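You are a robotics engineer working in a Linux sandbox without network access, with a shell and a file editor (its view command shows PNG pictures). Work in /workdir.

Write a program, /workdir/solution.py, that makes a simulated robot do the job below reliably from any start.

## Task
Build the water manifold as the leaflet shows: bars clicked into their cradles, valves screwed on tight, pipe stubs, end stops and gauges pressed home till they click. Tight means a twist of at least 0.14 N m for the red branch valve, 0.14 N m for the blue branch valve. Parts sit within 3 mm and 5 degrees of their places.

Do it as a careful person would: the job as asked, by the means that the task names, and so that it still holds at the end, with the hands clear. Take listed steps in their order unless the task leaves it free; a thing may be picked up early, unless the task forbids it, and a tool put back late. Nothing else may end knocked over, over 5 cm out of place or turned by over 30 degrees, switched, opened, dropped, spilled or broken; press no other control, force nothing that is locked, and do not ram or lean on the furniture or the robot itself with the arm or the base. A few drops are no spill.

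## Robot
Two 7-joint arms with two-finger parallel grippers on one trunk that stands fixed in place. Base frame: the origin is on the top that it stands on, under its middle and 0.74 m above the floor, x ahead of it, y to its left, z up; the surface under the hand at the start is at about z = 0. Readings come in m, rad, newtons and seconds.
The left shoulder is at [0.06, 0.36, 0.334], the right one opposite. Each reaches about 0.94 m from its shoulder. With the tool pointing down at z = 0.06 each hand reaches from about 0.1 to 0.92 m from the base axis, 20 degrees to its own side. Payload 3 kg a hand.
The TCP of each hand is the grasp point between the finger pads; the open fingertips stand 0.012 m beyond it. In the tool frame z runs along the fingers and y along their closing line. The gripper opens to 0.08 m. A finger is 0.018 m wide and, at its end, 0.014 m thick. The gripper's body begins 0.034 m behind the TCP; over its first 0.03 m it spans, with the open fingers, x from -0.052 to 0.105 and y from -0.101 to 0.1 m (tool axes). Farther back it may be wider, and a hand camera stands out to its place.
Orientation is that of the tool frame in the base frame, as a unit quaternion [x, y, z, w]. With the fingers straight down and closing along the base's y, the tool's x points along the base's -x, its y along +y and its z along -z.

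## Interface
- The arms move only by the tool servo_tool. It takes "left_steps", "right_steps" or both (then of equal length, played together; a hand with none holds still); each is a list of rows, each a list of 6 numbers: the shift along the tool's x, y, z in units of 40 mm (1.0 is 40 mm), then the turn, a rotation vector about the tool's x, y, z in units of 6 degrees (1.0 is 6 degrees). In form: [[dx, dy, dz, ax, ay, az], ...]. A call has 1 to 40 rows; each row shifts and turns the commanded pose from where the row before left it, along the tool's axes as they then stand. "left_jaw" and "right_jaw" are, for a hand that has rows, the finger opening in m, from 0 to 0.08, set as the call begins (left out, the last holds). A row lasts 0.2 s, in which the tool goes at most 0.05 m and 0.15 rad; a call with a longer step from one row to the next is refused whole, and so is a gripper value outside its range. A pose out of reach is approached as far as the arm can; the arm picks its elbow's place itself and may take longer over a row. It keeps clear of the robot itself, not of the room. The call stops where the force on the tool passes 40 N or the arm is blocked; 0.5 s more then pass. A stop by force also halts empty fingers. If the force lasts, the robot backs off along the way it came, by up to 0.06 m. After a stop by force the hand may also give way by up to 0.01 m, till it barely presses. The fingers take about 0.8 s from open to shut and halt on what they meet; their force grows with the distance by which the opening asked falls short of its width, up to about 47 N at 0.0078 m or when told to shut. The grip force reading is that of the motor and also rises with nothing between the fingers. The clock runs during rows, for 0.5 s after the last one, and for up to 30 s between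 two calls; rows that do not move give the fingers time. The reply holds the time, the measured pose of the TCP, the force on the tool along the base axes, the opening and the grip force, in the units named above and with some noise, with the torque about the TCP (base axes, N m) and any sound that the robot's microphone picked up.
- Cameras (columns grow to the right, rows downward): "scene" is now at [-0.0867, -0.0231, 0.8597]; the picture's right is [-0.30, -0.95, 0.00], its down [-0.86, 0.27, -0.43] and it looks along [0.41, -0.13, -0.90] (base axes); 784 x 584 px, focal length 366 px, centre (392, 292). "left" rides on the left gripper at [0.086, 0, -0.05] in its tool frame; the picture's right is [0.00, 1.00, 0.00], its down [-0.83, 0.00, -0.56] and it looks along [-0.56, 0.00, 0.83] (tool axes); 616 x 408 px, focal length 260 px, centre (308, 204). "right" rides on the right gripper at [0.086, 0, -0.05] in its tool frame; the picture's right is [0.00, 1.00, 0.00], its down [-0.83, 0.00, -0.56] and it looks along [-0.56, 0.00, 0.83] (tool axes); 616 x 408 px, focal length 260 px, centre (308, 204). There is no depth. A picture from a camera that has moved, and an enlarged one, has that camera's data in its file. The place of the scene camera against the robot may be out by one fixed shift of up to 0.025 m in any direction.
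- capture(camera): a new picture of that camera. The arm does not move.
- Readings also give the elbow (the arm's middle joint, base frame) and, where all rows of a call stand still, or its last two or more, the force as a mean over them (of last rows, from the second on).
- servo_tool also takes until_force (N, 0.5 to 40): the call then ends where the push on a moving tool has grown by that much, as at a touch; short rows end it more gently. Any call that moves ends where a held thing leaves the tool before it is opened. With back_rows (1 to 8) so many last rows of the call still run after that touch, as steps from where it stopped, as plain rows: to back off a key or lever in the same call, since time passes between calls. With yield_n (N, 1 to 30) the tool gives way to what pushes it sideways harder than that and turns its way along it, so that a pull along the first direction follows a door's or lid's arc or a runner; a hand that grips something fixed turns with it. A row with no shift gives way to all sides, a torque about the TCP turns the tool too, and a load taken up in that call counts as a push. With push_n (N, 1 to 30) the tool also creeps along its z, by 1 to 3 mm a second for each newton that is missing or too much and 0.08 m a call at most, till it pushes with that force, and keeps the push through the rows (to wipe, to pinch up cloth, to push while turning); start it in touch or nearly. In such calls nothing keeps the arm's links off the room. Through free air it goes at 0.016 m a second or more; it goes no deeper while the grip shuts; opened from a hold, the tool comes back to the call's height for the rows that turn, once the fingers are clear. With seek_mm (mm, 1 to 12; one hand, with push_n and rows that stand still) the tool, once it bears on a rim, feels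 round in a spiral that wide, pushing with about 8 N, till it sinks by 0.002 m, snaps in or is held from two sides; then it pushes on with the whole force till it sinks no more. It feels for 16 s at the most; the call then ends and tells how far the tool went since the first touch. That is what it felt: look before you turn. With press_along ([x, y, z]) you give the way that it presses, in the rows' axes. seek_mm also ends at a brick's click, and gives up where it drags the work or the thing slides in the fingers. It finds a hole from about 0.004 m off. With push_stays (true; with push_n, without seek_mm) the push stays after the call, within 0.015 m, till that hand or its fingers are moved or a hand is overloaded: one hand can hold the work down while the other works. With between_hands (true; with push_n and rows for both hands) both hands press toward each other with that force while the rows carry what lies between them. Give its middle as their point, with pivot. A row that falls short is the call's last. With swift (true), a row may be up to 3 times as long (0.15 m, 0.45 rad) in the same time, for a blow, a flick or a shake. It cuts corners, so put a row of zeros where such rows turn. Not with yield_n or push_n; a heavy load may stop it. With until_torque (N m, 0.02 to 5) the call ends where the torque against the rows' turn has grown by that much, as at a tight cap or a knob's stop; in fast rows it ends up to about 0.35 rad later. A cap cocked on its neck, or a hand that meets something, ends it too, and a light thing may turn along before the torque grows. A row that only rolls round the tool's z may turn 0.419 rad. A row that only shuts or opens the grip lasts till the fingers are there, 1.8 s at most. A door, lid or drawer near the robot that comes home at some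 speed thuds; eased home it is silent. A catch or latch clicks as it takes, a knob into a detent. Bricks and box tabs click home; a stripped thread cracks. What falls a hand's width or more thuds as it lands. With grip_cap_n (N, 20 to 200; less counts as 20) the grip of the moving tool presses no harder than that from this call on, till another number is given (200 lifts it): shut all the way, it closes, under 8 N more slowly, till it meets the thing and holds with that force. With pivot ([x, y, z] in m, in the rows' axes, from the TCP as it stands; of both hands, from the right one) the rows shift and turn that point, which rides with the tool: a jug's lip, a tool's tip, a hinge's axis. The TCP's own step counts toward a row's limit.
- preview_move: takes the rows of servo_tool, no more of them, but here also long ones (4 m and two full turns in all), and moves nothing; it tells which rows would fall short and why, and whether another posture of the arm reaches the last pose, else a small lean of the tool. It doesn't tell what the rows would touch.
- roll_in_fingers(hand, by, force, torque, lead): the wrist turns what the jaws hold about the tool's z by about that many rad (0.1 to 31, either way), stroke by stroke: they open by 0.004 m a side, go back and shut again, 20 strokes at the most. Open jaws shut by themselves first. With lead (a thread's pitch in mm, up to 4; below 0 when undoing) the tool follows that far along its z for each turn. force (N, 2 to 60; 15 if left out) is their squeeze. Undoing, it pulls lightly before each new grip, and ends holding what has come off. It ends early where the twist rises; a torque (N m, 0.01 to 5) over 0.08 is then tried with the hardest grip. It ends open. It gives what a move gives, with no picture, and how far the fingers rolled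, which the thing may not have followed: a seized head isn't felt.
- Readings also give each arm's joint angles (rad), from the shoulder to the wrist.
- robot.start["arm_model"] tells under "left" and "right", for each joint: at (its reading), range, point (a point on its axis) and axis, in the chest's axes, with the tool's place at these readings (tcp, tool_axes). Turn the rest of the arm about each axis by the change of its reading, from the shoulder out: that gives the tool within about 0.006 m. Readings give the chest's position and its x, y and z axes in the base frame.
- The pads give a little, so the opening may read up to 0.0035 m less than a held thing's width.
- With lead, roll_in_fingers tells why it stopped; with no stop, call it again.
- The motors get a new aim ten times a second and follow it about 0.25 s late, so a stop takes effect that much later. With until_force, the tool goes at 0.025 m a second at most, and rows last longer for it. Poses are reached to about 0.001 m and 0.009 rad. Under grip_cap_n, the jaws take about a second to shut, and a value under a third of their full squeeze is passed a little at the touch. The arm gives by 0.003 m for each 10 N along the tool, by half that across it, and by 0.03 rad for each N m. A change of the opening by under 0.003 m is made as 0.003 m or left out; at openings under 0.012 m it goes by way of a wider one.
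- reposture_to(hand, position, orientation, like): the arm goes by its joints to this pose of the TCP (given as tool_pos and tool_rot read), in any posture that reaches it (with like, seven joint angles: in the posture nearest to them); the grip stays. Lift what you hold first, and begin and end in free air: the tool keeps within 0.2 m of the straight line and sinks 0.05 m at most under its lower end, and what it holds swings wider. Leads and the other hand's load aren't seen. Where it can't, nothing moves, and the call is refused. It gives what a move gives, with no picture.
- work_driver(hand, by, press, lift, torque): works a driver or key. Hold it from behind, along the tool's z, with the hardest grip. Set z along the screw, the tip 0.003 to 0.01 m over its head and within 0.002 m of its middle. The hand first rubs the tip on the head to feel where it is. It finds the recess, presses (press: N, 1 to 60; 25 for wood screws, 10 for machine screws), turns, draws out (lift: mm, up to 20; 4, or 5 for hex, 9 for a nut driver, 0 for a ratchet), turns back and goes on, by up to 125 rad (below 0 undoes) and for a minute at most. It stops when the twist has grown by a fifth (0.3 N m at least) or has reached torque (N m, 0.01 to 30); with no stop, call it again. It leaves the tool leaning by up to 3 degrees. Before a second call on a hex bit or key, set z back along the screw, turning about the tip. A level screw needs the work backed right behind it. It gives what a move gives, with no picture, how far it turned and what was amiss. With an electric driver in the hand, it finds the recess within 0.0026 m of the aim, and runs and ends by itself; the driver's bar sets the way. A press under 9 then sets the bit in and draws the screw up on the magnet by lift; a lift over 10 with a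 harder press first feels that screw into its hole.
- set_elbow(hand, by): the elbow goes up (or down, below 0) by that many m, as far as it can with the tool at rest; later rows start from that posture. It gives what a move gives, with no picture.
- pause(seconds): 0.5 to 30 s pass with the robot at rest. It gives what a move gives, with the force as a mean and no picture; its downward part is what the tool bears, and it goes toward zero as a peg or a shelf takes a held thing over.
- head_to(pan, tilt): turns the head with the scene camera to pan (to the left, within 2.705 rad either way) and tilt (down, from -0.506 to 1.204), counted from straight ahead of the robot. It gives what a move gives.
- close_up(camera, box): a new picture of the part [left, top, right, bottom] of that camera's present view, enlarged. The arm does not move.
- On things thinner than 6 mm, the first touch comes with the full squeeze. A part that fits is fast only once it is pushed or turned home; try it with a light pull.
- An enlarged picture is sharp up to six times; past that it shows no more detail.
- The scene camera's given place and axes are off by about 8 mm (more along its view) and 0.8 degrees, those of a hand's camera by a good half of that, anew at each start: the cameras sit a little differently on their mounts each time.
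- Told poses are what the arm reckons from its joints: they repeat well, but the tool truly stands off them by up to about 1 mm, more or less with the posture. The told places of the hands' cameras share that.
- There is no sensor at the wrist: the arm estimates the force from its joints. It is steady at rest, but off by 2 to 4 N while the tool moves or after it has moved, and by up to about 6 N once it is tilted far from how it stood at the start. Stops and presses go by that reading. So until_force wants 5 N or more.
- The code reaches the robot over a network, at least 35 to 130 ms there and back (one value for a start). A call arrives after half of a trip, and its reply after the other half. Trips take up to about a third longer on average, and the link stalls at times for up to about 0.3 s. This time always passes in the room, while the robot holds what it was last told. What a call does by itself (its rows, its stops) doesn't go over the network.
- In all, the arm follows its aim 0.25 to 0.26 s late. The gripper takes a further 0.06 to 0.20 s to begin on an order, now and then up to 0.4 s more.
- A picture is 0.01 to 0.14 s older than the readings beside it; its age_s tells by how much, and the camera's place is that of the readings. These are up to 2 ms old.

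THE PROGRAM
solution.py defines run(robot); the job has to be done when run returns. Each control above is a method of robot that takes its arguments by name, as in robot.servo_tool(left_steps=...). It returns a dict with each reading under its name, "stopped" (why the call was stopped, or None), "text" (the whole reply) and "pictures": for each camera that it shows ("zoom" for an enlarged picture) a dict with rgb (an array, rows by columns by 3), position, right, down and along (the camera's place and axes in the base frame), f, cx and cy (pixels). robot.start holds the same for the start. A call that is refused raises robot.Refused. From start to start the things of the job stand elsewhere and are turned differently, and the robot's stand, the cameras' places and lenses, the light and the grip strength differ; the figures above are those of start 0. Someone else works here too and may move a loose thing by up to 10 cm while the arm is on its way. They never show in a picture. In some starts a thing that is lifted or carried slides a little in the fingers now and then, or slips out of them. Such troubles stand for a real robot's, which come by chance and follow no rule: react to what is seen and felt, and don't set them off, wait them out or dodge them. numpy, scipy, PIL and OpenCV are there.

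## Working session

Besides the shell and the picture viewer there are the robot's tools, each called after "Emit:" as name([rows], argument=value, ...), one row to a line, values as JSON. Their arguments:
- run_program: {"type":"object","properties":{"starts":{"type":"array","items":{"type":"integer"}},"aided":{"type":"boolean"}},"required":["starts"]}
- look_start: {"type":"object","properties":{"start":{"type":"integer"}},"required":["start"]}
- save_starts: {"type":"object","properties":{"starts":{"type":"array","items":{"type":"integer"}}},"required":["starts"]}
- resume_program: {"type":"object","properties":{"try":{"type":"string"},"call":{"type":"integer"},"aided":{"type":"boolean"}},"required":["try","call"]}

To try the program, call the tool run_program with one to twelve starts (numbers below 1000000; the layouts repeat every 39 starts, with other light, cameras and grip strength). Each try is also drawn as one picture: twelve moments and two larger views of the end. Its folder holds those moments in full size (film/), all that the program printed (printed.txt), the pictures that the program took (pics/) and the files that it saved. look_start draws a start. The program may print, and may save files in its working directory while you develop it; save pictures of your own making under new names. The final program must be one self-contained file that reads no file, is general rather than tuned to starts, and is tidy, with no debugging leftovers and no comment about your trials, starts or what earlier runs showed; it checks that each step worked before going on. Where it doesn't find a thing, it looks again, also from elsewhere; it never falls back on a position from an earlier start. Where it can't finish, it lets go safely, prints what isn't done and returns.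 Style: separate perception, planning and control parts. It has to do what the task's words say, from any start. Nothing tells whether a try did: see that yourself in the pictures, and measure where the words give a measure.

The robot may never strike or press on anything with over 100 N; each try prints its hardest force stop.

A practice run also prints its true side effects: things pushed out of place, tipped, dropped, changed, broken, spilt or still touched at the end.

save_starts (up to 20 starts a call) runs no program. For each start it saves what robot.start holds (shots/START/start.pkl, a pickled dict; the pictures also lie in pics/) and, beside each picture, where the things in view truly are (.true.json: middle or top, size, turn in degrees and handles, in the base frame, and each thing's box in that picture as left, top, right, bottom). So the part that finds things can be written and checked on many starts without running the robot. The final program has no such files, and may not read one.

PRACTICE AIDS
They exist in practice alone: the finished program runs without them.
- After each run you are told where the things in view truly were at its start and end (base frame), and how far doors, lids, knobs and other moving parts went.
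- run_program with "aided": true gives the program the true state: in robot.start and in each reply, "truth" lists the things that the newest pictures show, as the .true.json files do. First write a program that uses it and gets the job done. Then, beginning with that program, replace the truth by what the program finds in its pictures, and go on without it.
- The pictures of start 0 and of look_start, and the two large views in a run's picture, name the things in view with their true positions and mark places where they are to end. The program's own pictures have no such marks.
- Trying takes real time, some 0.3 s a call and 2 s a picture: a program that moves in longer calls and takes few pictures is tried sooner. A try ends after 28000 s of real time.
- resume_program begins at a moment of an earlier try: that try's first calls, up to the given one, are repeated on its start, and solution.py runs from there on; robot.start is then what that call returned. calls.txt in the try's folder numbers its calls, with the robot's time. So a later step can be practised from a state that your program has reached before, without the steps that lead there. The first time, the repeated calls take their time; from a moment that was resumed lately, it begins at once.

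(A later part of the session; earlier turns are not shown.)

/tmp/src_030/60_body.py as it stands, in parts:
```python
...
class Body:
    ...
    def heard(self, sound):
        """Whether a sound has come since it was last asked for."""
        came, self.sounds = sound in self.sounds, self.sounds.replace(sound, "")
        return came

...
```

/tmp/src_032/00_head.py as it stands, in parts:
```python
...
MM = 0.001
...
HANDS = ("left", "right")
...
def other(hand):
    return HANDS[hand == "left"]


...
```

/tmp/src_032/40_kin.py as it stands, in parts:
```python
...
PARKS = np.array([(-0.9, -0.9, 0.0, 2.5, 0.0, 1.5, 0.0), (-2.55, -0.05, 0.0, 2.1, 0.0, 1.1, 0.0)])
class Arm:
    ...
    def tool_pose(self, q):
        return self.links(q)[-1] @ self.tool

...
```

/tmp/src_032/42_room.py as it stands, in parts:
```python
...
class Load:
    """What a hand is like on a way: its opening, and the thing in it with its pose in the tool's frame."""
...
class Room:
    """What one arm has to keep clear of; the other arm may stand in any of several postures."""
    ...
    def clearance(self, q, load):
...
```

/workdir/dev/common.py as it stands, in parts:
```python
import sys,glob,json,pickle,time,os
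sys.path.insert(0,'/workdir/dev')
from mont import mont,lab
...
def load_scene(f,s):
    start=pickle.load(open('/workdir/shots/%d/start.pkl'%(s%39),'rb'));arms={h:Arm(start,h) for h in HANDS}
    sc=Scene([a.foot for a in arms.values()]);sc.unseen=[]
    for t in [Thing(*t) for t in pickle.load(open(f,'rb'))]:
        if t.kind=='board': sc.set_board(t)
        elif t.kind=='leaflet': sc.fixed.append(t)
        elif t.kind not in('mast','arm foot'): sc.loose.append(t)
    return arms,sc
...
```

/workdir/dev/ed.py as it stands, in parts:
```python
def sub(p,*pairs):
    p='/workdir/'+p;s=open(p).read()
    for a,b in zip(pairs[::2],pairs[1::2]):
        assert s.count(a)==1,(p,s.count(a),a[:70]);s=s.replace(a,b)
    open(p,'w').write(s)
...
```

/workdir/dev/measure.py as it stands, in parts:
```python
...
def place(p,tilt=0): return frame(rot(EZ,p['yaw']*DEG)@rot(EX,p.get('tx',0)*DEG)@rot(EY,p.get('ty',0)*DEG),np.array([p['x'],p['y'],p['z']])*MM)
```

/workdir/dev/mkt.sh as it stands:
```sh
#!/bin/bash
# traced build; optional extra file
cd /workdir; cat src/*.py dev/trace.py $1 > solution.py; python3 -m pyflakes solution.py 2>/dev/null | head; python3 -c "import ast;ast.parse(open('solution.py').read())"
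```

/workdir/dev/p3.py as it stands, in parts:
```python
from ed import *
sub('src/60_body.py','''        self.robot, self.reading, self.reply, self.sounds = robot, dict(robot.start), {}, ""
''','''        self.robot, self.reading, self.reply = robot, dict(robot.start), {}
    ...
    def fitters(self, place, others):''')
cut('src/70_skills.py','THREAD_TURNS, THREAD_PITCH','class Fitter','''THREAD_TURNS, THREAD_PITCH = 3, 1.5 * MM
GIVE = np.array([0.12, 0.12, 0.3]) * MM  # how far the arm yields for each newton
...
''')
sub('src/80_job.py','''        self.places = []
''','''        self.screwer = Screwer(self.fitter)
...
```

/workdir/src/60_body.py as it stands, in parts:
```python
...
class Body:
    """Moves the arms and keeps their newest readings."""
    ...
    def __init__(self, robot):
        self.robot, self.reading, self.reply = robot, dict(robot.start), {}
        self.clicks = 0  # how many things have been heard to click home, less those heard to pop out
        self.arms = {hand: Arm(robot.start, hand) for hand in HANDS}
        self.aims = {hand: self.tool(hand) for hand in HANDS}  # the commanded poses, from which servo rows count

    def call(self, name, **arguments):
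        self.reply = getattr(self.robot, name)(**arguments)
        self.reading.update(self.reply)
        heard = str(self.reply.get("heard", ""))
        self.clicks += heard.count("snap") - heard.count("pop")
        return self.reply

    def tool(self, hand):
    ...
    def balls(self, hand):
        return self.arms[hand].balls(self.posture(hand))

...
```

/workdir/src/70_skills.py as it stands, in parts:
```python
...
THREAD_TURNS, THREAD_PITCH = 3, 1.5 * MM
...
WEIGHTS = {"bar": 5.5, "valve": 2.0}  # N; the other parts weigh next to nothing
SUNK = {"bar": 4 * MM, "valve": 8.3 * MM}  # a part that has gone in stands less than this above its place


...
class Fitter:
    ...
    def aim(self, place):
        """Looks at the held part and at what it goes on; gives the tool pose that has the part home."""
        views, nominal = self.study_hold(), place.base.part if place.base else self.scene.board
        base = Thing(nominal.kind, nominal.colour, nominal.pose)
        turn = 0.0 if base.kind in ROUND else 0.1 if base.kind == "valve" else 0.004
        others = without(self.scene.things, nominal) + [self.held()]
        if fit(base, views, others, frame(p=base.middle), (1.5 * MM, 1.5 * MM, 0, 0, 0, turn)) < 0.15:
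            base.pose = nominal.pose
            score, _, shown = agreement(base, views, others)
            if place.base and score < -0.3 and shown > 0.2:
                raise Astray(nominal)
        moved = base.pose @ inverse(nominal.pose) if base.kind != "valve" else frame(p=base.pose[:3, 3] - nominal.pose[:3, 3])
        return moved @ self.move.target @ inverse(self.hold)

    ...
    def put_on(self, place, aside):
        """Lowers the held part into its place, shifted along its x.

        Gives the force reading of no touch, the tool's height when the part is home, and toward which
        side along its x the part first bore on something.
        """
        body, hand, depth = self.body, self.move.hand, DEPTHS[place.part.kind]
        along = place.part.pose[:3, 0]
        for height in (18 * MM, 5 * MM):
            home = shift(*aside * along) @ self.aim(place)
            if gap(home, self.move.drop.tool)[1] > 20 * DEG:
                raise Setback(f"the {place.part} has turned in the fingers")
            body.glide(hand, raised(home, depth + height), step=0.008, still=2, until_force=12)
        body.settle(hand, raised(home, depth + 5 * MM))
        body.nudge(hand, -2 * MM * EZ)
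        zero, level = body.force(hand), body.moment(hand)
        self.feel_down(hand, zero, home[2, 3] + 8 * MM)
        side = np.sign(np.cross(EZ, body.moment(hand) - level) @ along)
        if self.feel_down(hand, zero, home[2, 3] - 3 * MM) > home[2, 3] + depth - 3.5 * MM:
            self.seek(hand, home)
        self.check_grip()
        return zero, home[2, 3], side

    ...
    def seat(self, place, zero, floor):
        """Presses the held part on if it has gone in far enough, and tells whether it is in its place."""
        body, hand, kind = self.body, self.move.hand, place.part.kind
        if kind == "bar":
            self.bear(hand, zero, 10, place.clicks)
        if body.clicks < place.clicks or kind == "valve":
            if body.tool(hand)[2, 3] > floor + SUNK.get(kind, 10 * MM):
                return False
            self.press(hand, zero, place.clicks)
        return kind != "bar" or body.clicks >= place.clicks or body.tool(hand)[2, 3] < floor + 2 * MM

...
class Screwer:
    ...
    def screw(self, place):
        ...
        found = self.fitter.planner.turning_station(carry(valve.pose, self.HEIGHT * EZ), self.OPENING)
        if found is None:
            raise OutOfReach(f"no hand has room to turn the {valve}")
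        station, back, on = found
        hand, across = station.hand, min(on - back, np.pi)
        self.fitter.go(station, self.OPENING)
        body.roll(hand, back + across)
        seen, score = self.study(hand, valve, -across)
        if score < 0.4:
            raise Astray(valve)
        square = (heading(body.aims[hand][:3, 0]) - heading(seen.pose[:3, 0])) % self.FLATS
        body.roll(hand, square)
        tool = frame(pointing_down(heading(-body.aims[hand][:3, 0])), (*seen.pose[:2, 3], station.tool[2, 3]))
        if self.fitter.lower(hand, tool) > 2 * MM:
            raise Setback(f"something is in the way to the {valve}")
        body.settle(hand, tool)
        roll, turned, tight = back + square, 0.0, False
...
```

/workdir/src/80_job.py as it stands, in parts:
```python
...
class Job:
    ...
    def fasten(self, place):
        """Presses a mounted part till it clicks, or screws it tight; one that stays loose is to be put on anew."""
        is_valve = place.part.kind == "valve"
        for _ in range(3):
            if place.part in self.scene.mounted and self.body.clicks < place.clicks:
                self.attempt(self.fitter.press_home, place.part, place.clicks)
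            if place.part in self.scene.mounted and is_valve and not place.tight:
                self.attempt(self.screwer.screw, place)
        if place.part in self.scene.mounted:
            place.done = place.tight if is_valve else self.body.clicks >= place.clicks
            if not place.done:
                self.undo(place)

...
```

```bash
cd /workdir && cat > /tmp/e.py <<'E'
import sys;sys.path.insert(0,'/workdir/dev')
from ed import *
sub('src/70_skills.py',
'''SUNK = {"bar": 4 * MM, "valve": 8.3 * MM}  # a part that has gone in stands less than this above its place
''','''SUNK = {"bar": 12 * MM, "valve": 8.3 * MM}  # a part that is past the rim stands less than this above its place
''',
"home[2, 3] + depth - 3.5 * MM:","home[2, 3] + SUNK.get(place.part.kind, 10 * MM):",
"floor + SUNK.get(kind, 10 * MM):",'floor + (4 * MM if kind == "bar" else SUNK.get(kind, 10 * MM)):',
"if place.base and score < -0.3 and shown > 0.2:","if place.base and self.body.pops and score < -0.3 and shown > 0.2:",
"if score < 0.4:","if score < 0.15 and not place.turns:")
sub('src/60_body.py','''        self.clicks = 0  # how many things have been heard to click home, less those heard to pop out
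''','''        self.snaps = self.pops = 0  # how many things have been heard to click home, and to pop out
''','''        self.clicks += heard.count("snap") - heard.count("pop")
        return self.reply
''','''        self.snaps, self.pops = self.snaps + heard.count("snap"), self.pops + heard.count("pop")
        return self.reply

    @property
    def clicks(self):
        return self.snaps - self.pops
''')
sub('src/80_job.py',"and is_valve and not place.tight:","and is_valve and not place.tight and place.turns < THREAD_TURNS + 1:")
E
python3 /tmp/e.py && bash dev/mkt.sh; cat > /tmp/a.py <<'E'
import sys;sys.path.insert(0,'/workdir/dev')
from common import *
for s in (0,3,16,21):
    arms,sc=load_scene('runs/032_start%d/scene.pkl'%s,s)
    for q in [PARKS[0],PARKS[1],(-2.55,-0.25,0,2.05,0,1.3,0),(-2.55,-0.35,0,2.0,0,1.4,0),(-2.55,-0.45,0,2.1,0,1.4,0),(-2.55,-0.55,0,2.2,0,1.4,0)]:
        q=np.array(q);print(s,q,[(h,arms[h].tool_pose(q)[:3,3].round(2).tolist(),round(float(Room(arms[h],sc.things,arms[other(h)].balls(PARKS),sc.bench).clearance(q[None],Load(.08))[0]),3)) for h in HANDS])
E
python3 /tmp/a.py; sed -n 28,40p src/40_kin.py
```

```text
0 [-0.9 -0.9  0.   2.5  0.   1.5  0. ] [('left', [0.24, 0.58, 0.46], 0.03), ('right', [0.24, -0.58, 0.46], 0.03)]
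0 [-2.55 -0.05  0.    2.1   0.    1.1   0.  ] [('left', [-0.38, 0.66, 0.34], -0.042), ('right', [-0.38, -0.66, 0.34], 0.03)]
0 [-2.55 -0.25  0.    2.05  0.    1.3   0.  ] [('left', [-0.35, 0.63, 0.45], 0.03), ('right', [-0.35, -0.63, 0.45], 0.03)]
0 [-2.55 -0.35  0.    2.    0.    1.4   0.  ] [('left', [-0.33, 0.62, 0.51], 0.03), ('right', [-0.33, -0.62, 0.51], 0.03)]
0 [-2.55 -0.45  0.    2.1   0.    1.4   0.  ] [('left', [-0.3, 0.6, 0.51], 0.03), ('right', [-0.3, -0.6, 0.51], 0.03)]
0 [-2.55 -0.55  0.    2.2   0.    1.4   0.  ] [('left', [-0.27, 0.58, 0.5], 0.03), ('right', [-0.27, -0.58, 0.5], 0.03)]
3 [-0.9 -0.9  0.   2.5  0.   1.5  0. ] [('left', [0.24, 0.58, 0.46], 0.03), ('right', [0.24, -0.58, 0.46], 0.03)]
3 [-2.55 -0.05  0.    2.1   0.    1.1   0.  ] [('left', [-0.38, 0.66, 0.34], -0.042), ('right', [-0.38, -0.66, 0.34], 0.03)]
3 [-2.55 -0.25  0.    2.05  0.    1.3   0.  ] [('left', [-0.35, 0.63, 0.45], 0.03), ('right', [-0.35, -0.63, 0.45], 0.03)]
3 [-2.55 -0.35  0.    2.    0.    1.4   0.  ] [('left', [-0.33, 0.62, 0.51], 0.03), ('right', [-0.33, -0.62, 0.51], 0.03)]
3 [-2.55 -0.45  0.    2.1   0.    1.4   0.  ] [('left', [-0.3, 0.6, 0.51], 0.03), ('right', [-0.3, -0.6, 0.51], 0.03)]
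3 [-2.55 -0.55  0.    2.2   0.    1.4   0.  ] [('left', [-0.27, 0.58, 0.5], 0.03), ('right', [-0.27, -0.58, 0.5], 0.03)]
16 [-0.9 -0.9  0.   2.5  0.   1.5  0. ] [('left', [0.24, 0.58, 0.46], 0.03), ('right', [0.24, -0.58, 0.46], 0.03)]
16 [-2.55 -0.05  0.    2.1   0.    1.1   0.  ] [('left', [-0.38, 0.66, 0.34], -0.042), ('right', [-0.38, -0.66, 0.34], 0.03)]
16 [-2.55 -0.25  0.    2.05  0.    1.3   0.  ] [('left', [-0.35, 0.63, 0.45], 0.03), ('right', [-0.35, -0.63, 0.45], 0.03)]
16 [-2.55 -0.35  0.    2.    0.    1.4   0.  ] [('left', [-0.33, 0.62, 0.51], 0.03), ('right', [-0.33, -0.62, 0.51], 0.03)]
16 [-2.55 -0.45  0.    2.1   0.    1.4   0.  ] [('left', [-0.3, 0.6, 0.51], 0.03), ('right', [-0.3, -0.6, 0.51], 0.03)]
16 [-2.55 -0.55  0.    2.2   0.    1.4   0.  ] [('left', [-0.27, 0.58, 0.5], 0.03), ('right', [-0.27, -0.58, 0.5], 0.03)]
21 [-0.9 -0.9  0.   2.5  0.   1.5  0. ] [('left', [0.24, 0.58, 0.46], 0.03), ('right', [0.24, -0.58, 0.46], 0.03)]
21 [-2.55 -0.05  0.    2.1   0.    1.1   0.  ] [('left', [-0.38, 0.66, 0.34], 0.03), ('right', [-0.38, -0.66, 0.34], -0.042)]
21 [-2.55 -0.25  0.    2.05  0.    1.3   0.  ] [('left', [-0.35, 0.63, 0.45], 0.03), ('right', [-0.35, -0.63, 0.45], 0.003)]
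21 [-2.55 -0.35  0.    2.    0.    1.4   0.  ] [('left', [-0.33, 0.62, 0.51], 0.03), ('right', [-0.33, -0.62, 0.51], 0.02)]
21 [-2.55 -0.45  0.    2.1   0.    1.4   0.  ] [('left', [-0.3, 0.6, 0.51], 0.03), ('right', [-0.3, -0.6, 0.51], 0.03)]
21 [-2.55 -0.55  0.    2.2   0.    1.4   0.  ] [('left', [-0.27, 0.58, 0.5], 0.03), ('right', [-0.27, -0.58, 0.5], 0.03)]
    (1, 0, 30, 0, 60), (1, 0, 75, 0, 60), (1, 0, 30, 60, 58), (1, 0, 0, 120, 58), (1, 0, 0, 170, 58),
    (2, 0, 0, 220, 60), (2, 35, 25, 272, 60), (2, 82, 60, 316, 56), (2, 82, 20, 316, 56),
    (3, 82, -20, 316, 56), (3, 82, -60, 316, 56), (3, 35, -25, 360, 60), (3, 0, 0, 385, 62), (3, 0, 0, 430, 60),
    (4, 0, 0, 475, 60), (4, 0, 45, 520, 52), (4, 0, 80, 570, 40), (4, 0, 90, 615, 40), (4, 0, 90, 655, 42),
    (4, 0, 85, 700, 54), (4, 0, 45, 700, 54),
    (5, 0, -8, 700, 56), (5, 45, 0, 705, 56), (5, 88, 0, 735, 52), (5, 88, 0, 690, 50)])
# Balls in the tool's frame: the last link, then the hand, which only the other arm takes for balls.
WRIST_BALLS = np.array([(0, 0, -160, 48), (0, 0, -130, 48), (0, -68, -126, 27), (0, 72, -118, 14)])
HAND_BALLS = np.array([(0, y, -70, 50) for y in (-70, 0, 70)] + [(85, 0, -70, 32), (0, 35, -10, 32), (0, -35, -10, 32)])
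UPRIGHT = np.array([0, 0, 0, 0, 0, np.pi, 0])
# Postures that are out of the other arm's way; in each, the shoulder bulges to another side.
PARKS = np.array([(-0.9, -0.9, 0.0, 2.5, 0.0, 1.5, 0.0), (-2.55, -0.05, 0.0, 2.1, 0.0, 1.1, 0.0)])
```

```bash
cd /workdir && sed -i 's/(-2.55, -0.05, 0.0, 2.1, 0.0, 1.1, 0.0)/(-2.55, -0.5, 0.0, 2.15, 0.0, 1.4, 0.0)/' src/40_kin.py && bash dev/mkt.sh
```

```text
(no output)
```

Emit:
run_program(starts=[0,1,2,6,10,13,15,17,18,20,21,22])

```text
start 0: the program ran to its end; ended at 2293 s after 1696 calls; force stops 0; side effects: none; picture: runs/033_start0/film.png
truly, at the start (base frame, m): hot manifold bar middle [0.15, 0.171, 0.02], turned -107.0 degrees; red branch valve middle [0.371, 0.022, 0.014], turned -170.0 degrees; long red pipe stub middle [0.374, 0.219, 0.055], turned -76.0 degrees; pressure gauge middle [0.522, -0.159, 0.02], turned -81.0 degrees; red branch valve middle [0.259, 0.068, 0.029], turned -90.0 degrees; short red pipe stub middle [0.388, 0.16, 0.04], turned -76.0 degrees; end stop middle [0.476, 0.183, 0.013], turned -71.0 degrees; red branch valve middle [0.334, 0.294, 0.014], turned -5.0 degrees; short red pipe stub middle [0.402, 0.102, 0.04], turned -76.0 degrees; end stop middle [0.592, 0.208, 0.013], turned -99.0 degrees; cold manifold bar middle [0.302, -0.477, 0.02], turned -72.0 degrees; blue branch valve middle [0.143, -0.232, 0.014], turned -10.0 degrees; short blue pipe stub middle [0.423, -0.42, 0.04], turned -92.0 degrees; end stop middle [0.498, -0.392, 0.013], turned -95.0 degrees; blue branch valve middle [0.587, -0.538, 0.014], turned 129.0 degrees; short blue pipe stub middle [0.422, -0.48, 0.04], turned -92.0 degrees
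truly, at the end (base frame, m): hot manifold bar middle [0.268, -0.15, 0.04], turned 90.0 degrees; red branch valve middle [0.264, -0.15, 0.077], turned -91.0 degrees; long red pipe stub middle [0.268, -0.07, 0.136], turned -119.0 degrees; pressure gauge middle [0.362, -0.23, 0.186], turned -171.0 degrees; red branch valve middle [0.264, -0.23, 0.077], turned -91.0 degrees; short red pipe stub middle [0.268, -0.15, 0.121], turned -149.0 degrees; end stop middle [0.362, -0.07, 0.149], turned -101.0 degrees; red branch valve middle [0.264, -0.07, 0.077], turned -88.0 degrees; short red pipe stub middle [0.268, -0.23, 0.121], turned -133.0 degrees; end stop middle [0.268, -0.23, 0.149], turned 127.0 degrees; cold manifold bar middle [0.362, -0.15, 0.04], turned 90.0 degrees; blue branch valve middle [0.358, -0.07, 0.077], turned -81.0 degrees; short blue pipe stub middle [0.362, -0.15, 0.121], turned -46.0 degrees; end stop middle [0.268, -0.15, 0.149], turned -95.0 degrees; blue branch valve middle [0.358, -0.23, 0.077], turned -88.0 degrees; short blue pipe stub middle [0.362, -0.07, 0.121], turned -135.0 degrees
The manifold is built.

start 1: the program ran to its end; ended at 4328 s after 2181 calls; force stops 1, the hardest at 40 N; side effects: none; picture: runs/033_start1/film.png
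truly, at the start (base frame, m): hot manifold bar middle [0.201, 0.101, 0.02], turned -70.0 degrees; red branch valve middle [0.451, -0.119, 0.014], turned -170.0 degrees; long red pipe stub middle [0.417, 0.123, 0.055], turned -88.0 degrees; pressure gauge middle [0.473, -0.224, 0.02], turned -148.0 degrees; red branch valve middle [0.332, 0.077, 0.029], turned -80.0 degrees; short red pipe stub middle [0.419, 0.063, 0.04], turned -88.0 degrees; end stop middle [0.53, 0.004, 0.013], turned -111.0 degrees; red branch valve middle [0.686, 0.063, 0.014], turned 63.0 degrees; short red pipe stub middle [0.421, 0.003, 0.04], turned -88.0 degrees; end stop middle [0.53, 0.146, 0.013], turned -115.0 degrees; cold manifold bar middle [0.111, -0.482, 0.014], turned -173.0 degrees; blue branch valve middle [0.439, -0.374, 0.014], turned 72.0 degrees; short blue pipe stub middle [0.34, -0.445, 0.04], turned -97.0 degrees; end stop middle [0.436, -0.455, 0.013], turned -71.0 degrees; blue branch valve middle [0.478, -0.615, 0.014], turned 142.0 degrees; short blue pipe stub middle [0.333, -0.504, 0.04], turned -97.0 degrees
truly, at the end (base frame, m): hot manifold bar middle [0.268, -0.25, 0.04], turned 90.0 degrees; red branch valve middle [0.264, -0.25, 0.077], turned -88.0 degrees; long red pipe stub middle [0.268, -0.17, 0.136], turned -164.0 degrees; pressure gauge middle [0.268, -0.17, 0.186], turned -119.0 degrees; red branch valve middle [0.264, -0.33, 0.077], turned -89.0 degrees; short red pipe stub middle [0.268, -0.25, 0.121], turned -167.0 degrees; end stop middle [0.268, -0.33, 0.149], turned -171.0 degrees; red branch valve middle [0.264, -0.17, 0.077], turned -90.0 degrees; end stop middle [0.268, -0.25, 0.149], turned -145.0 degrees; cold manifold bar middle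 [0.18, -0.783, 0.014], turned 150.0 degrees; blue branch valve middle [0.439, -0.374, 0.014], turned 72.0 degrees; short blue pipe stub middle [0.34, -0.445, 0.04], turned -97.0 degrees; end stop middle [0.436, -0.455, 0.013], turned -71.0 degrees; blue branch valve middle [0.478, -0.615, 0.014], turned 142.0 degrees; short blue pipe stub middle [0.333, -0.504, 0.04], turned -97.0 degrees; end stop middle [0.363, -0.643, 0.013], turned -127.0 degrees
Not done: blue bar, blue valve, blue valve, blue valve, blue short stub, blue short stub, blue long stub, end stop, end stop, gauge

start 2: the program ran to its end; ended at 4268 s after 2203 calls; force stops 1, the hardest at 40 N; side effects: none; picture: runs/033_start2/film.png
truly, at the start (base frame, m): hot manifold bar middle [0.168, 0.195, 0.02], turned -89.0 degrees; red branch valve middle [0.156, -0.076, 0.014], turned 15.0 degrees; long red pipe stub middle [0.374, 0.237, 0.055], turned -85.0 degrees; pressure gauge middle [0.472, -0.025, 0.02], turned -126.0 degrees; red branch valve middle [0.255, 0.134, 0.029], turned -68.0 degrees; short red pipe stub middle [0.379, 0.177, 0.04], turned -85.0 degrees; end stop middle [0.454, 0.154, 0.013], turned -61.0 degrees; red branch valve middle [0.185, 0.371, 0.014], turned 91.0 degrees; short red pipe stub middle [0.384, 0.117, 0.04], turned -85.0 degrees; end stop middle [0.477, 0.335, 0.013], turned -83.0 degrees; cold manifold bar middle [0.189, -0.413, 0.014], turned 73.0 degrees; blue branch valve middle [0.472, -0.181, 0.014], turned -88.0 degrees; short blue pipe stub middle [0.396, -0.309, 0.04], turned -98.0 degrees; end stop middle [0.458, -0.243, 0.013], turned -75.0 degrees; blue branch valve middle [0.302, -0.42, 0.014], turned 99.0 degrees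; short blue pipe stub middle [0.387, -0.368, 0.04], turned -98.0 degrees
truly, at the end (base frame, m): hot manifold bar middle [0.268, -0.1, 0.04], turned -90.0 degrees; red branch valve middle [0.264, -0.1, 0.077], turned -93.0 degrees; long red pipe stub middle [0.268, -0.02, 0.136], turned 176.0 degrees; pressure gauge middle [0.268, -0.02, 0.186], turned 174.0 degrees; red branch valve middle [0.264, -0.18, 0.077], turned -88.0 degrees; short red pipe stub middle [0.268, -0.1, 0.121], turned -124.0 degrees; end stop middle [0.268, -0.1, 0.149], turned -152.0 degrees; red branch valve middle [0.264, -0.02, 0.077], turned -87.0 degrees; short red pipe stub middle [0.268, -0.18, 0.121], turned -95.0 degrees; end stop middle [0.477, 0.335, 0.013], turned -83.0 degrees; cold manifold bar middle [0.3, -0.667, 0.014], turned 0.0 degrees; blue branch valve middle [0.472, -0.181, 0.014], turned -88.0 degrees; short blue pipe stub middle [0.396, -0.309, 0.04], turned -98.0 degrees; end stop middle [0.268, -0.18, 0.149], turned -119.0 degrees; blue branch valve middle [0.302, -0.42, 0.014], turned 99.0 degrees; short blue pipe stub middle [0.387, -0.368, 0.04], turned -98.0 degrees
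Not done: blue bar, blue valve, blue valve, blue valve, blue short stub, blue short stub, blue long stub, end stop, end stop, gauge

start 6: the program ran to its end; ended at 4211 s after 2220 calls; force stops 2, the hardest at 40 N; side effects: none; picture: runs/033_start6/film.png
truly, at the start (base frame, m): hot manifold bar middle [0.117, 0.06, 0.02], turned -77.0 degrees; red branch valve middle [0.471, 0.108, 0.014], turned -38.0 degrees; long red pipe stub middle [0.38, 0.276, 0.055], turned -91.0 degrees; pressure gauge middle [0.321, 0.02, 0.02], turned -147.0 degrees; red branch valve middle [0.271, 0.1, 0.029], turned -57.0 degrees; short red pipe stub middle [0.379, 0.216, 0.04], turned -91.0 degrees; end stop middle [0.478, 0.048, 0.013], turned -93.0 degrees; red branch valve middle [0.277, 0.275, 0.014], turned 106.0 degrees; short red pipe stub middle [0.378, 0.156, 0.04], turned -91.0 degrees; end stop middle [0.479, 0.214, 0.013], turned -55.0 degrees; blue branch valve middle [0.301, -0.327, 0.014], turned 44.0 degrees; short blue pipe stub middle [0.406, -0.373, 0.04], turned -90.0 degrees; end stop middle [0.485, -0.31, 0.013], turned -68.0 degrees; blue branch valve middle [0.633, -0.516, 0.014], turned 87.0 degrees; short blue pipe stub middle [0.406, -0.433, 0.04], turned -90.0 degrees; end stop middle [0.548, -0.412, 0.013], turned -102.0 degrees
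truly, at the end (base frame, m): hot manifold bar middle [0.268, -0.15, 0.04], turned -90.0 degrees; red branch valve middle [0.264, -0.15, 0.077], turned -88.0 degrees; long red pipe stub middle [0.268, -0.07, 0.136], turned -107.0 degrees; pressure gauge middle [0.268, -0.07, 0.186], turned 91.0 degrees; red branch valve middle [0.264, -0.23, 0.077], turned -86.0 degrees; short red pipe stub middle [0.268, -0.15, 0.121], turned 136.0 degrees; end stop middle [0.268, -0.15, 0.149], turned -77.0 degrees; red branch valve middle [0.264, -0.07, 0.077], turned -86.0 degrees; short red pipe stub middle [0.268, -0.23, 0.121], turned -77.0 degrees; end stop middle [0.479, 0.214, 0.013], turned -55.0 degrees; cold manifold bar middle [0.241, -0.727, 0.014], turned 180.0 degrees; blue branch valve middle [0.301, -0.327, 0.014], turned 44.0 degrees; short blue pipe stub middle [0.406, -0.373, 0.04], turned -90.0 degrees; end stop middle [0.268, -0.23, 0.149], turned 173.0 degrees; blue branch valve middle [0.633, -0.516, 0.014], turned 87.0 degrees; short blue pipe stub middle [0.406, -0.433, 0.04], turned -90.0 degrees
Not done: blue bar, blue valve, blue valve, blue valve, blue short stub, blue short stub, blue long stub, end stop, end stop, gauge

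start 10: the program ran to its end; ended at 4309 s after 2224 calls; force stops 0; side effects: none; picture: runs/033_start10/film.png
truly, at the start (base frame, m): hot manifold bar middle [0.223, 0.045, 0.02], turned -90.0 degrees; red branch valve middle [0.153, -0.043, 0.014], turned -18.0 degrees; long red pipe stub middle [0.346, 0.132, 0.055], turned -76.0 degrees; pressure gauge middle [0.287, -0.08, 0.02], turned 170.0 degrees; red branch valve middle [0.392, -0.062, 0.029], turned -112.0 degrees; short red pipe stub middle [0.361, 0.074, 0.04], turned -76.0 degrees; end stop middle [0.463, 0.096, 0.013], turned -51.0 degrees; red branch valve middle [0.542, 0.147, 0.014], turned -34.0 degrees; short red pipe stub middle [0.376, 0.015, 0.04], turned -76.0 degrees; end stop middle [0.449, 0.203, 0.013], turned -110.0 degrees; blue branch valve middle [0.461, -0.355, 0.014], turned -116.0 degrees; short blue pipe stub middle [0.39, -0.518, 0.04], turned -76.0 degrees; end stop middle [0.525, -0.44, 0.013], turned -97.0 degrees; blue branch valve middle [0.578, -0.516, 0.014], turned -171.0 degrees; short blue pipe stub middle [0.404, -0.577, 0.04], turned -76.0 degrees; end stop middle [0.509, -0.547, 0.013], turned -67.0 degrees
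truly, at the end (base frame, m): hot manifold bar middle [0.268, -0.25, 0.04], turned -90.0 degrees; red branch valve middle [0.265, -0.169, 0.077], turned -109.0 degrees; long red pipe stub middle [0.268, -0.17, 0.136], turned -60.0 degrees; pressure gauge middle [0.268, -0.17, 0.187], turned -159.0 degrees; red branch valve middle [0.264, -0.33, 0.077], turned -94.0 degrees; short red pipe stub middle [0.268, -0.25, 0.121], turned -89.0 degrees; end stop middle [0.268, -0.33, 0.149], turned -155.0 degrees; red branch valve middle [0.264, -0.25, 0.077], turned -89.0 degrees; end stop middle [0.268, -0.25, 0.149], turned -156.0 degrees; cold manifold bar middle [0.186, -0.806, 0.014], turned -29.0 degrees; blue branch valve middle [0.461, -0.355, 0.014], turned -116.0 degrees; short blue pipe stub middle [0.39, -0.518, 0.04], turned -76.0 degrees; end stop middle [0.525, -0.44, 0.013], turned -97.0 degrees; blue branch valve middle [0.578, -0.516, 0.014], turned -171.0 degrees; short blue pipe stub middle [0.404, -0.577, 0.04], turned -76.0 degrees; end stop middle [0.509, -0.547, 0.013], turned -67.0 degrees
Not done: blue bar, blue valve, blue valve, blue valve, blue short stub, blue short stub, blue long stub, end stop, end stop, gauge

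start 13: the program ran to its end; ended at 4514 s after 2321 calls; force stops 2, the hardest at 40 N; side effects: none; picture: runs/033_start13/film.png
truly, at the start (base frame, m): hot manifold bar middle [0.153, 0.088, 0.02], turned -76.0 degrees; red branch valve middle [0.513, -0.198, 0.014], turned 71.0 degrees; long red pipe stub middle [0.36, 0.118, 0.055], turned -67.0 degrees; pressure gauge middle [0.318, -0.078, 0.02], turned -65.0 degrees; red branch valve middle [0.276, 0.085, 0.014], turned 63.0 degrees; short red pipe stub middle [0.384, 0.063, 0.04], turned -67.0 degrees; end stop middle [0.488, 0.086, 0.013], turned -71.0 degrees; red branch valve middle [0.648, 0.101, 0.014], turned 171.0 degrees; short red pipe stub middle [0.407, 0.008, 0.04], turned -67.0 degrees; end stop middle [0.504, 0.184, 0.013], turned -90.0 degrees; cold manifold bar middle [0.179, -0.51, 0.014], turned -178.0 degrees; blue branch valve middle [0.432, -0.249, 0.014], turned -121.0 degrees; short blue pipe stub middle [0.361, -0.483, 0.04], turned -101.0 degrees; end stop middle [0.489, -0.483, 0.013], turned -79.0 degrees; blue branch valve middle [0.342, -0.712, 0.014], turned 130.0 degrees; short blue pipe stub middle [0.35, -0.542, 0.04], turned -101.0 degrees
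truly, at the end (base frame, m): hot manifold bar middle [0.268, -0.25, 0.04], turned 90.0 degrees; red branch valve middle [0.264, -0.25, 0.077], turned -82.0 degrees; long red pipe stub middle [0.268, -0.17, 0.136], turned -101.0 degrees; pressure gauge middle [0.268, -0.17, 0.186], turned -21.0 degrees; red branch valve middle [0.264, -0.17, 0.077], turned -90.0 degrees; short red pipe stub middle [0.268, -0.25, 0.121], turned -115.0 degrees; end stop middle [0.268, -0.25, 0.149], turned -175.0 degrees; red branch valve middle [0.264, -0.33, 0.077], turned -86.0 degrees; end stop middle [0.504, 0.184, 0.013], turned -90.0 degrees; cold manifold bar middle [0.196, 0.058, 0.014], turned -120.0 degrees; blue branch valve middle [0.176, -0.801, 0.014], turned 120.0 degrees; short blue pipe stub middle [0.361, -0.483, 0.04], turned -101.0 degrees; end stop middle [0.489, -0.483, 0.013], turned -79.0 degrees; blue branch valve middle [0.342, -0.712, 0.014], turned 130.0 degrees; short blue pipe stub middle [0.35, -0.542, 0.04], turned -101.0 degrees; end stop middle [0.268, -0.33, 0.149], turned 113.0 degrees
Not done: blue bar, blue valve, blue valve, blue valve, blue short stub, blue short stub, blue long stub, end stop, end stop, gauge

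start 15: the program ran to its end; ended at 4401 s after 2378 calls; force stops 0; side effects: none; picture: runs/033_start15/film.png
truly, at the start (base frame, m): hot manifold bar middle [0.233, 0.207, 0.02], turned -92.0 degrees; red branch valve middle [0.538, -0.089, 0.014], turned -16.0 degrees; long red pipe stub middle [0.421, 0.225, 0.055], turned -95.0 degrees; pressure gauge middle [0.108, 0.098, 0.02], turned 154.0 degrees; red branch valve middle [0.327, 0.234, 0.029], turned -77.0 degrees; short red pipe stub middle [0.415, 0.165, 0.04], turned -95.0 degrees; end stop middle [0.52, 0.149, 0.013], turned -89.0 degrees; red branch valve middle [0.31, 0.404, 0.014], turned -42.0 degrees; short red pipe stub middle [0.409, 0.105, 0.04], turned -95.0 degrees; end stop middle [0.439, 0.351, 0.013], turned -83.0 degrees; blue branch valve middle [0.429, -0.139, 0.014], turned 68.0 degrees; short blue pipe stub middle [0.354, -0.31, 0.04], turned -79.0 degrees; end stop middle [0.495, -0.342, 0.013], turned -123.0 degrees; blue branch valve middle [0.6, -0.47, 0.014], turned -40.0 degrees; short blue pipe stub middle [0.366, -0.369, 0.04], turned -79.0 degrees; end stop middle [0.288, -0.475, 0.013], turned -102.0 degrees
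truly, at the end (base frame, m): hot manifold bar middle [0.268, -0.1, 0.04], turned 90.0 degrees; red branch valve middle [0.264, -0.02, 0.077], turned -90.0 degrees; long red pipe stub middle [0.268, -0.02, 0.136], turned -152.0 degrees; pressure gauge middle [0.268, -0.02, 0.186], turned 3.0 degrees; red branch valve middle [0.264, -0.18, 0.077], turned -93.0 degrees; short red pipe stub middle [0.268, -0.18, 0.121], turned -77.0 degrees; end stop middle [0.268, -0.1, 0.149], turned -104.0 degrees; red branch valve middle [0.264, -0.1, 0.077], turned -91.0 degrees; short red pipe stub middle [0.268, -0.1, 0.121], turned -108.0 degrees; end stop middle [0.439, 0.351, 0.013], turned -83.0 degrees; cold manifold bar middle [0.461, -0.731, 0.02], turned -180.0 degrees; blue branch valve middle [0.429, -0.139, 0.014], turned 68.0 degrees; short blue pipe stub middle [0.354, -0.31, 0.04], turned -79.0 degrees; end stop middle [0.268, -0.18, 0.149], turned -152.0 degrees; blue branch valve middle [0.6, -0.47, 0.014], turned -40.0 degrees; short blue pipe stub middle [0.366, -0.369, 0.04], turned -79.0 degrees
Not done: blue bar, blue valve, blue valve, blue valve, blue short stub, blue short stub, blue long stub, end stop, end stop, gauge

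start 17: the program ran to its end; ended at 4342 s after 2272 calls; force stops 0; side effects: none; picture: runs/033_start17/film.png
truly, at the start (base frame, m): hot manifold bar middle [0.144, 0.114, 0.02], turned -101.0 degrees; red branch valve middle [0.503, 0.075, 0.014], turned 94.0 degrees; long red pipe stub middle [0.325, 0.178, 0.055], turned -65.0 degrees; pressure gauge middle [0.488, -0.042, 0.02], turned 81.0 degrees; red branch valve middle [0.579, 0.144, 0.014], turned -112.0 degrees; short red pipe stub middle [0.35, 0.124, 0.04], turned -65.0 degrees; end stop middle [0.464, 0.185, 0.013], turned -81.0 degrees; red branch valve middle [0.547, 0.32, 0.014], turned -156.0 degrees; short red pipe stub middle [0.376, 0.07, 0.04], turned -65.0 degrees; end stop middle [0.401, 0.243, 0.013], turned -91.0 degrees; cold manifold bar middle [0.198, -0.598, 0.014], turned 40.0 degrees; blue branch valve middle [0.271, -0.374, 0.014], turned -93.0 degrees; short blue pipe stub middle [0.354, -0.382, 0.04], turned -63.0 degrees; end stop middle [0.475, -0.378, 0.013], turned -110.0 degrees; blue branch valve middle [0.474, -0.628, 0.014], turned -92.0 degrees; short blue pipe stub middle [0.381, -0.435, 0.04], turned -63.0 degrees
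truly, at the end (base frame, m): hot manifold bar middle [0.268, -0.15, 0.04], turned 90.0 degrees; red branch valve middle [0.264, -0.23, 0.077], turned -92.0 degrees; long red pipe stub middle [0.268, -0.07, 0.136], turned -87.0 degrees; pressure gauge middle [0.268, -0.07, 0.187], turned -39.0 degrees; red branch valve middle [0.264, -0.07, 0.077], turned -91.0 degrees; short red pipe stub middle [0.268, -0.15, 0.121], turned -138.0 degrees; end stop middle [0.268, -0.15, 0.149], turned -156.0 degrees; red branch valve middle [0.264, -0.15, 0.077], turned -90.0 degrees; short red pipe stub middle [0.268, -0.23, 0.121], turned -55.0 degrees; end stop middle [0.401, 0.243, 0.013], turned -91.0 degrees; cold manifold bar middle [0.245, -0.728, 0.014], turned 0.0 degrees; blue branch valve middle [0.271, -0.374, 0.014], turned -93.0 degrees; short blue pipe stub middle [0.354, -0.382, 0.04], turned -63.0 degrees; end stop middle [0.268, -0.23, 0.149], turned -80.0 degrees; blue branch valve middle [0.474, -0.628, 0.014], turned -92.0 degrees; short blue pipe stub middle [0.381, -0.435, 0.04], turned -63.0 degrees
Not done: blue bar, blue valve, blue valve, blue valve, blue short stub, blue short stub, blue long stub, end stop, end stop, gauge

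start 18: the program ran to its end; ended at 4434 s after 2247 calls; force stops 1, the hardest at 40 N; side effects: none; picture: runs/033_start18/film.png
truly, at the start (base frame, m): hot manifold bar middle [0.256, 0.05, 0.02], turned -88.0 degrees; red branch valve middle [0.437, -0.128, 0.014], turned 145.0 degrees; long red pipe stub middle [0.362, 0.166, 0.055], turned -66.0 degrees; pressure gauge middle [0.184, -0.004, 0.02], turned 61.0 degrees; red branch valve middle [0.312, -0.022, 0.029], turned -82.0 degrees; short red pipe stub middle [0.386, 0.111, 0.04], turned -66.0 degrees; end stop middle [0.471, -0.052, 0.013], turned -113.0 degrees; red branch valve middle [0.358, 0.284, 0.014], turned 91.0 degrees; short red pipe stub middle [0.41, 0.056, 0.04], turned -66.0 degrees; end stop middle [0.543, 0.134, 0.013], turned -81.0 degrees; cold manifold bar middle [0.08, -0.543, 0.014], turned 24.0 degrees; blue branch valve middle [0.337, -0.423, 0.014], turned 168.0 degrees; short blue pipe stub middle [0.392, -0.526, 0.04], turned -87.0 degrees; end stop middle [0.466, -0.396, 0.013], turned -57.0 degrees; blue branch valve middle [0.265, -0.505, 0.014], turned 14.0 degrees; short blue pipe stub middle [0.394, -0.586, 0.04], turned -87.0 degrees
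truly, at the end (base frame, m): hot manifold bar middle [0.268, -0.25, 0.04], turned -90.0 degrees; red branch valve middle [0.265, -0.17, 0.077], turned -87.0 degrees; long red pipe stub middle [0.268, -0.17, 0.136], turned -96.0 degrees; pressure gauge middle [0.268, -0.17, 0.186], turned 135.0 degrees; red branch valve middle [0.264, -0.33, 0.077], turned -92.0 degrees; short red pipe stub middle [0.268, -0.25, 0.121], turned -115.0 degrees; end stop middle [0.268, -0.25, 0.149], turned -84.0 degrees; red branch valve middle [0.264, -0.251, 0.077], turned -81.0 degrees; short red pipe stub middle [0.268, -0.33, 0.121], turned -125.0 degrees; end stop middle [0.543, 0.134, 0.013], turned -81.0 degrees; cold manifold bar middle [0.18, -0.783, 0.014], turned 150.0 degrees; blue branch valve middle [0.398, -0.444, 0.014], turned 174.0 degrees; short blue pipe stub middle [0.392, -0.526, 0.04], turned -87.0 degrees; end stop middle [0.268, -0.33, 0.149], turned -147.0 degrees; blue branch valve middle [0.265, -0.505, 0.014], turned 14.0 degrees; short blue pipe stub middle [0.394, -0.586, 0.04], turned -87.0 degrees
Not done: blue bar, blue valve, blue valve, blue valve, blue short stub, blue short stub, blue long stub, end stop, end stop, gauge

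start 20: the program ran to its end; ended at 4265 s after 2256 calls; force stops 0; side effects: none; picture: runs/033_start20/film.png
truly, at the start (base frame, m): hot manifold bar middle [0.194, 0.066, 0.02], turned -93.0 degrees; red branch valve middle [0.433, -0.089, 0.014], turned -113.0 degrees; long red pipe stub middle [0.377, 0.209, 0.055], turned -82.0 degrees; pressure gauge middle [0.497, 0.01, 0.02], turned -17.0 degrees; red branch valve middle [0.291, 0.132, 0.014], turned -46.0 degrees; short red pipe stub middle [0.385, 0.149, 0.04], turned -82.0 degrees; end stop middle [0.453, 0.189, 0.013], turned -97.0 degrees; red branch valve middle [0.269, 0.22, 0.014], turned -65.0 degrees; short red pipe stub middle [0.394, 0.09, 0.04], turned -82.0 degrees; end stop middle [0.562, 0.204, 0.013], turned -61.0 degrees; cold manifold bar middle [0.205, -0.507, 0.014], turned 23.0 degrees; blue branch valve middle [0.517, -0.199, 0.014], turned 164.0 degrees; short blue pipe stub middle [0.398, -0.357, 0.04], turned -82.0 degrees; end stop middle [0.503, -0.294, 0.013], turned -85.0 degrees; blue branch valve middle [0.543, -0.585, 0.014], turned 55.0 degrees; short blue pipe stub middle [0.407, -0.417, 0.04], turned -82.0 degrees
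truly, at the end (base frame, m): hot manifold bar middle [0.268, -0.15, 0.04], turned -90.0 degrees; red branch valve middle [0.264, -0.23, 0.077], turned -90.0 degrees; long red pipe stub middle [0.268, -0.07, 0.136], turned 72.0 degrees; pressure gauge middle [0.268, -0.07, 0.186], turned -31.0 degrees; red branch valve middle [0.264, -0.15, 0.077], turned -91.0 degrees; short red pipe stub middle [0.268, -0.15, 0.121], turned -116.0 degrees; end stop middle [0.453, 0.189, 0.013], turned -97.0 degrees; red branch valve middle [0.264, -0.07, 0.077], turned -90.0 degrees; short red pipe stub middle [0.268, -0.23, 0.121], turned -129.0 degrees; end stop middle [0.562, 0.204, 0.013], turned -61.0 degrees; cold manifold bar middle [0.238, -0.726, 0.014], turned 179.0 degrees; blue branch valve middle [0.517, -0.199, 0.014], turned 164.0 degrees; short blue pipe stub middle [0.398, -0.357, 0.04], turned -82.0 degrees; end stop middle [0.268, -0.23, 0.149], turned -54.0 degrees; blue branch valve middle [0.543, -0.585, 0.014], turned 55.0 degrees; short blue pipe stub middle [0.407, -0.417, 0.04], turned -82.0 degrees
Not done: blue bar, blue valve, blue valve, blue valve, blue short stub, blue short stub, blue long stub, end stop, end stop, gauge

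start 21: the program ran to its end; ended at 4187 s after 2445 calls; force stops 11, the hardest at 43 N; side effects: none; picture: runs/033_start21/film.png
truly, at the start (base frame, m): hot manifold bar middle [0.173, 0.589, 0.02], turned -59.0 degrees; red branch valve middle [0.46, 0.261, 0.014], turned -57.0 degrees; long red pipe stub middle [0.41, 0.627, 0.055], turned -108.0 degrees; pressure gauge middle [0.474, 0.428, 0.02], turned 37.0 degrees; red branch valve middle [0.297, 0.551, 0.029], turned -122.0 degrees; short red pipe stub middle [0.391, 0.57, 0.04], turned -108.0 degrees; end stop middle [0.473, 0.525, 0.013], turned -81.0 degrees; red branch valve middle [0.341, 0.727, 0.014], turned 38.0 degrees; short red pipe stub middle [0.372, 0.513, 0.04], turned -108.0 degrees; end stop middle [0.503, 0.62, 0.013], turned -169.0 degrees; cold manifold bar middle [0.232, -0.058, 0.02], turned -98.0 degrees; blue branch valve middle [0.142, 0.167, 0.014], turned -104.0 degrees; short blue pipe stub middle [0.413, 0.048, 0.04], turned -90.0 degrees; end stop middle [0.494, 0.147, 0.013], turned -90.0 degrees; blue branch valve middle [0.526, -0.189, 0.014], turned -161.0 degrees; short blue pipe stub middle [0.413, -0.012, 0.04], turned -90.0 degrees
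truly, at the end (base frame, m): hot manifold bar middle [0.268, 0.25, 0.04], turned -90.0 degrees; long red pipe stub middle [0.339, 0.76, 0.05], turned -135.0 degrees; red branch valve middle [0.264, 0.17, 0.077], turned -88.0 degrees; cold manifold bar middle [0.362, 0.25, 0.04], turned -90.0 degrees; blue branch valve middle [0.358, 0.171, 0.077], turned -90.0 degrees; pressure gauge middle [0.519, -0.318, 0.02], turned 8.0 degrees
Not done: red long stub, gauge

start 22: the program ran to its end; ended at 4249 s after 2261 calls; force stops 0; side effects: none; picture: runs/033_start22/film.png
truly, at the start (base frame, m): hot manifold bar middle [0.171, -0.053, 0.02], turned -93.0 degrees; red branch valve middle [0.254, -0.01, 0.014], turned -148.0 degrees; long red pipe stub middle [0.419, 0.117, 0.055], turned -88.0 degrees; pressure gauge middle [0.442, -0.207, 0.02], turned -110.0 degrees; red branch valve middle [0.256, 0.078, 0.029], turned -87.0 degrees; short red pipe stub middle [0.422, 0.057, 0.04], turned -88.0 degrees; end stop middle [0.497, 0.046, 0.013], turned -71.0 degrees; red branch valve middle [0.556, 0.129, 0.014], turned -9.0 degrees; short red pipe stub middle [0.424, -0.003, 0.04], turned -88.0 degrees; end stop middle [0.586, 0.037, 0.013], turned -106.0 degrees; short blue pipe stub middle [0.371, -0.53, 0.04], turned -83.0 degrees; end stop middle [0.444, -0.553, 0.013], turned 51.0 degrees; blue branch valve middle [0.248, -0.616, 0.014], turned 33.0 degrees; short blue pipe stub middle [0.378, -0.59, 0.04], turned -83.0 degrees; end stop middle [0.453, -0.613, 0.013], turned -91.0 degrees; blue branch valve middle [0.356, -0.73, 0.014], turned 35.0 degrees
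truly, at the end (base frame, m): hot manifold bar middle [0.268, -0.25, 0.04], turned 90.0 degrees; red branch valve middle [0.264, -0.25, 0.077], turned -84.0 degrees; long red pipe stub middle [0.268, -0.17, 0.136], turned -88.0 degrees; pressure gauge middle [0.268, -0.17, 0.187], turned 41.0 degrees; red branch valve middle [0.264, -0.33, 0.077], turned -91.0 degrees; end stop middle [0.268, -0.25, 0.149], turned 169.0 degrees; red branch valve middle [0.264, -0.17, 0.077], turned -89.0 degrees; short red pipe stub middle [0.268, -0.25, 0.121], turned -152.0 degrees; end stop middle [0.586, 0.037, 0.013], turned -106.0 degrees; cold manifold bar middle [0.182, -0.801, 0.014], turned 150.0 degrees; short blue pipe stub middle [0.371, -0.53, 0.04], turned -83.0 degrees; blue branch valve middle [0.248, -0.616, 0.014], turned 33.0 degrees; short blue pipe stub middle [0.378, -0.59, 0.04], turned -83.0 degrees; end stop middle [0.453, -0.613, 0.013], turned -91.0 degrees; blue branch valve middle [0.356, -0.73, 0.014], turned 35.0 degrees; long blue pipe stub middle [0.386, -0.649, 0.055], turned -83.0 degrees
Not done: blue bar, blue valve, blue valve, blue valve, blue short stub, blue short stub, blue long stub, end stop, end stop, gauge
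```

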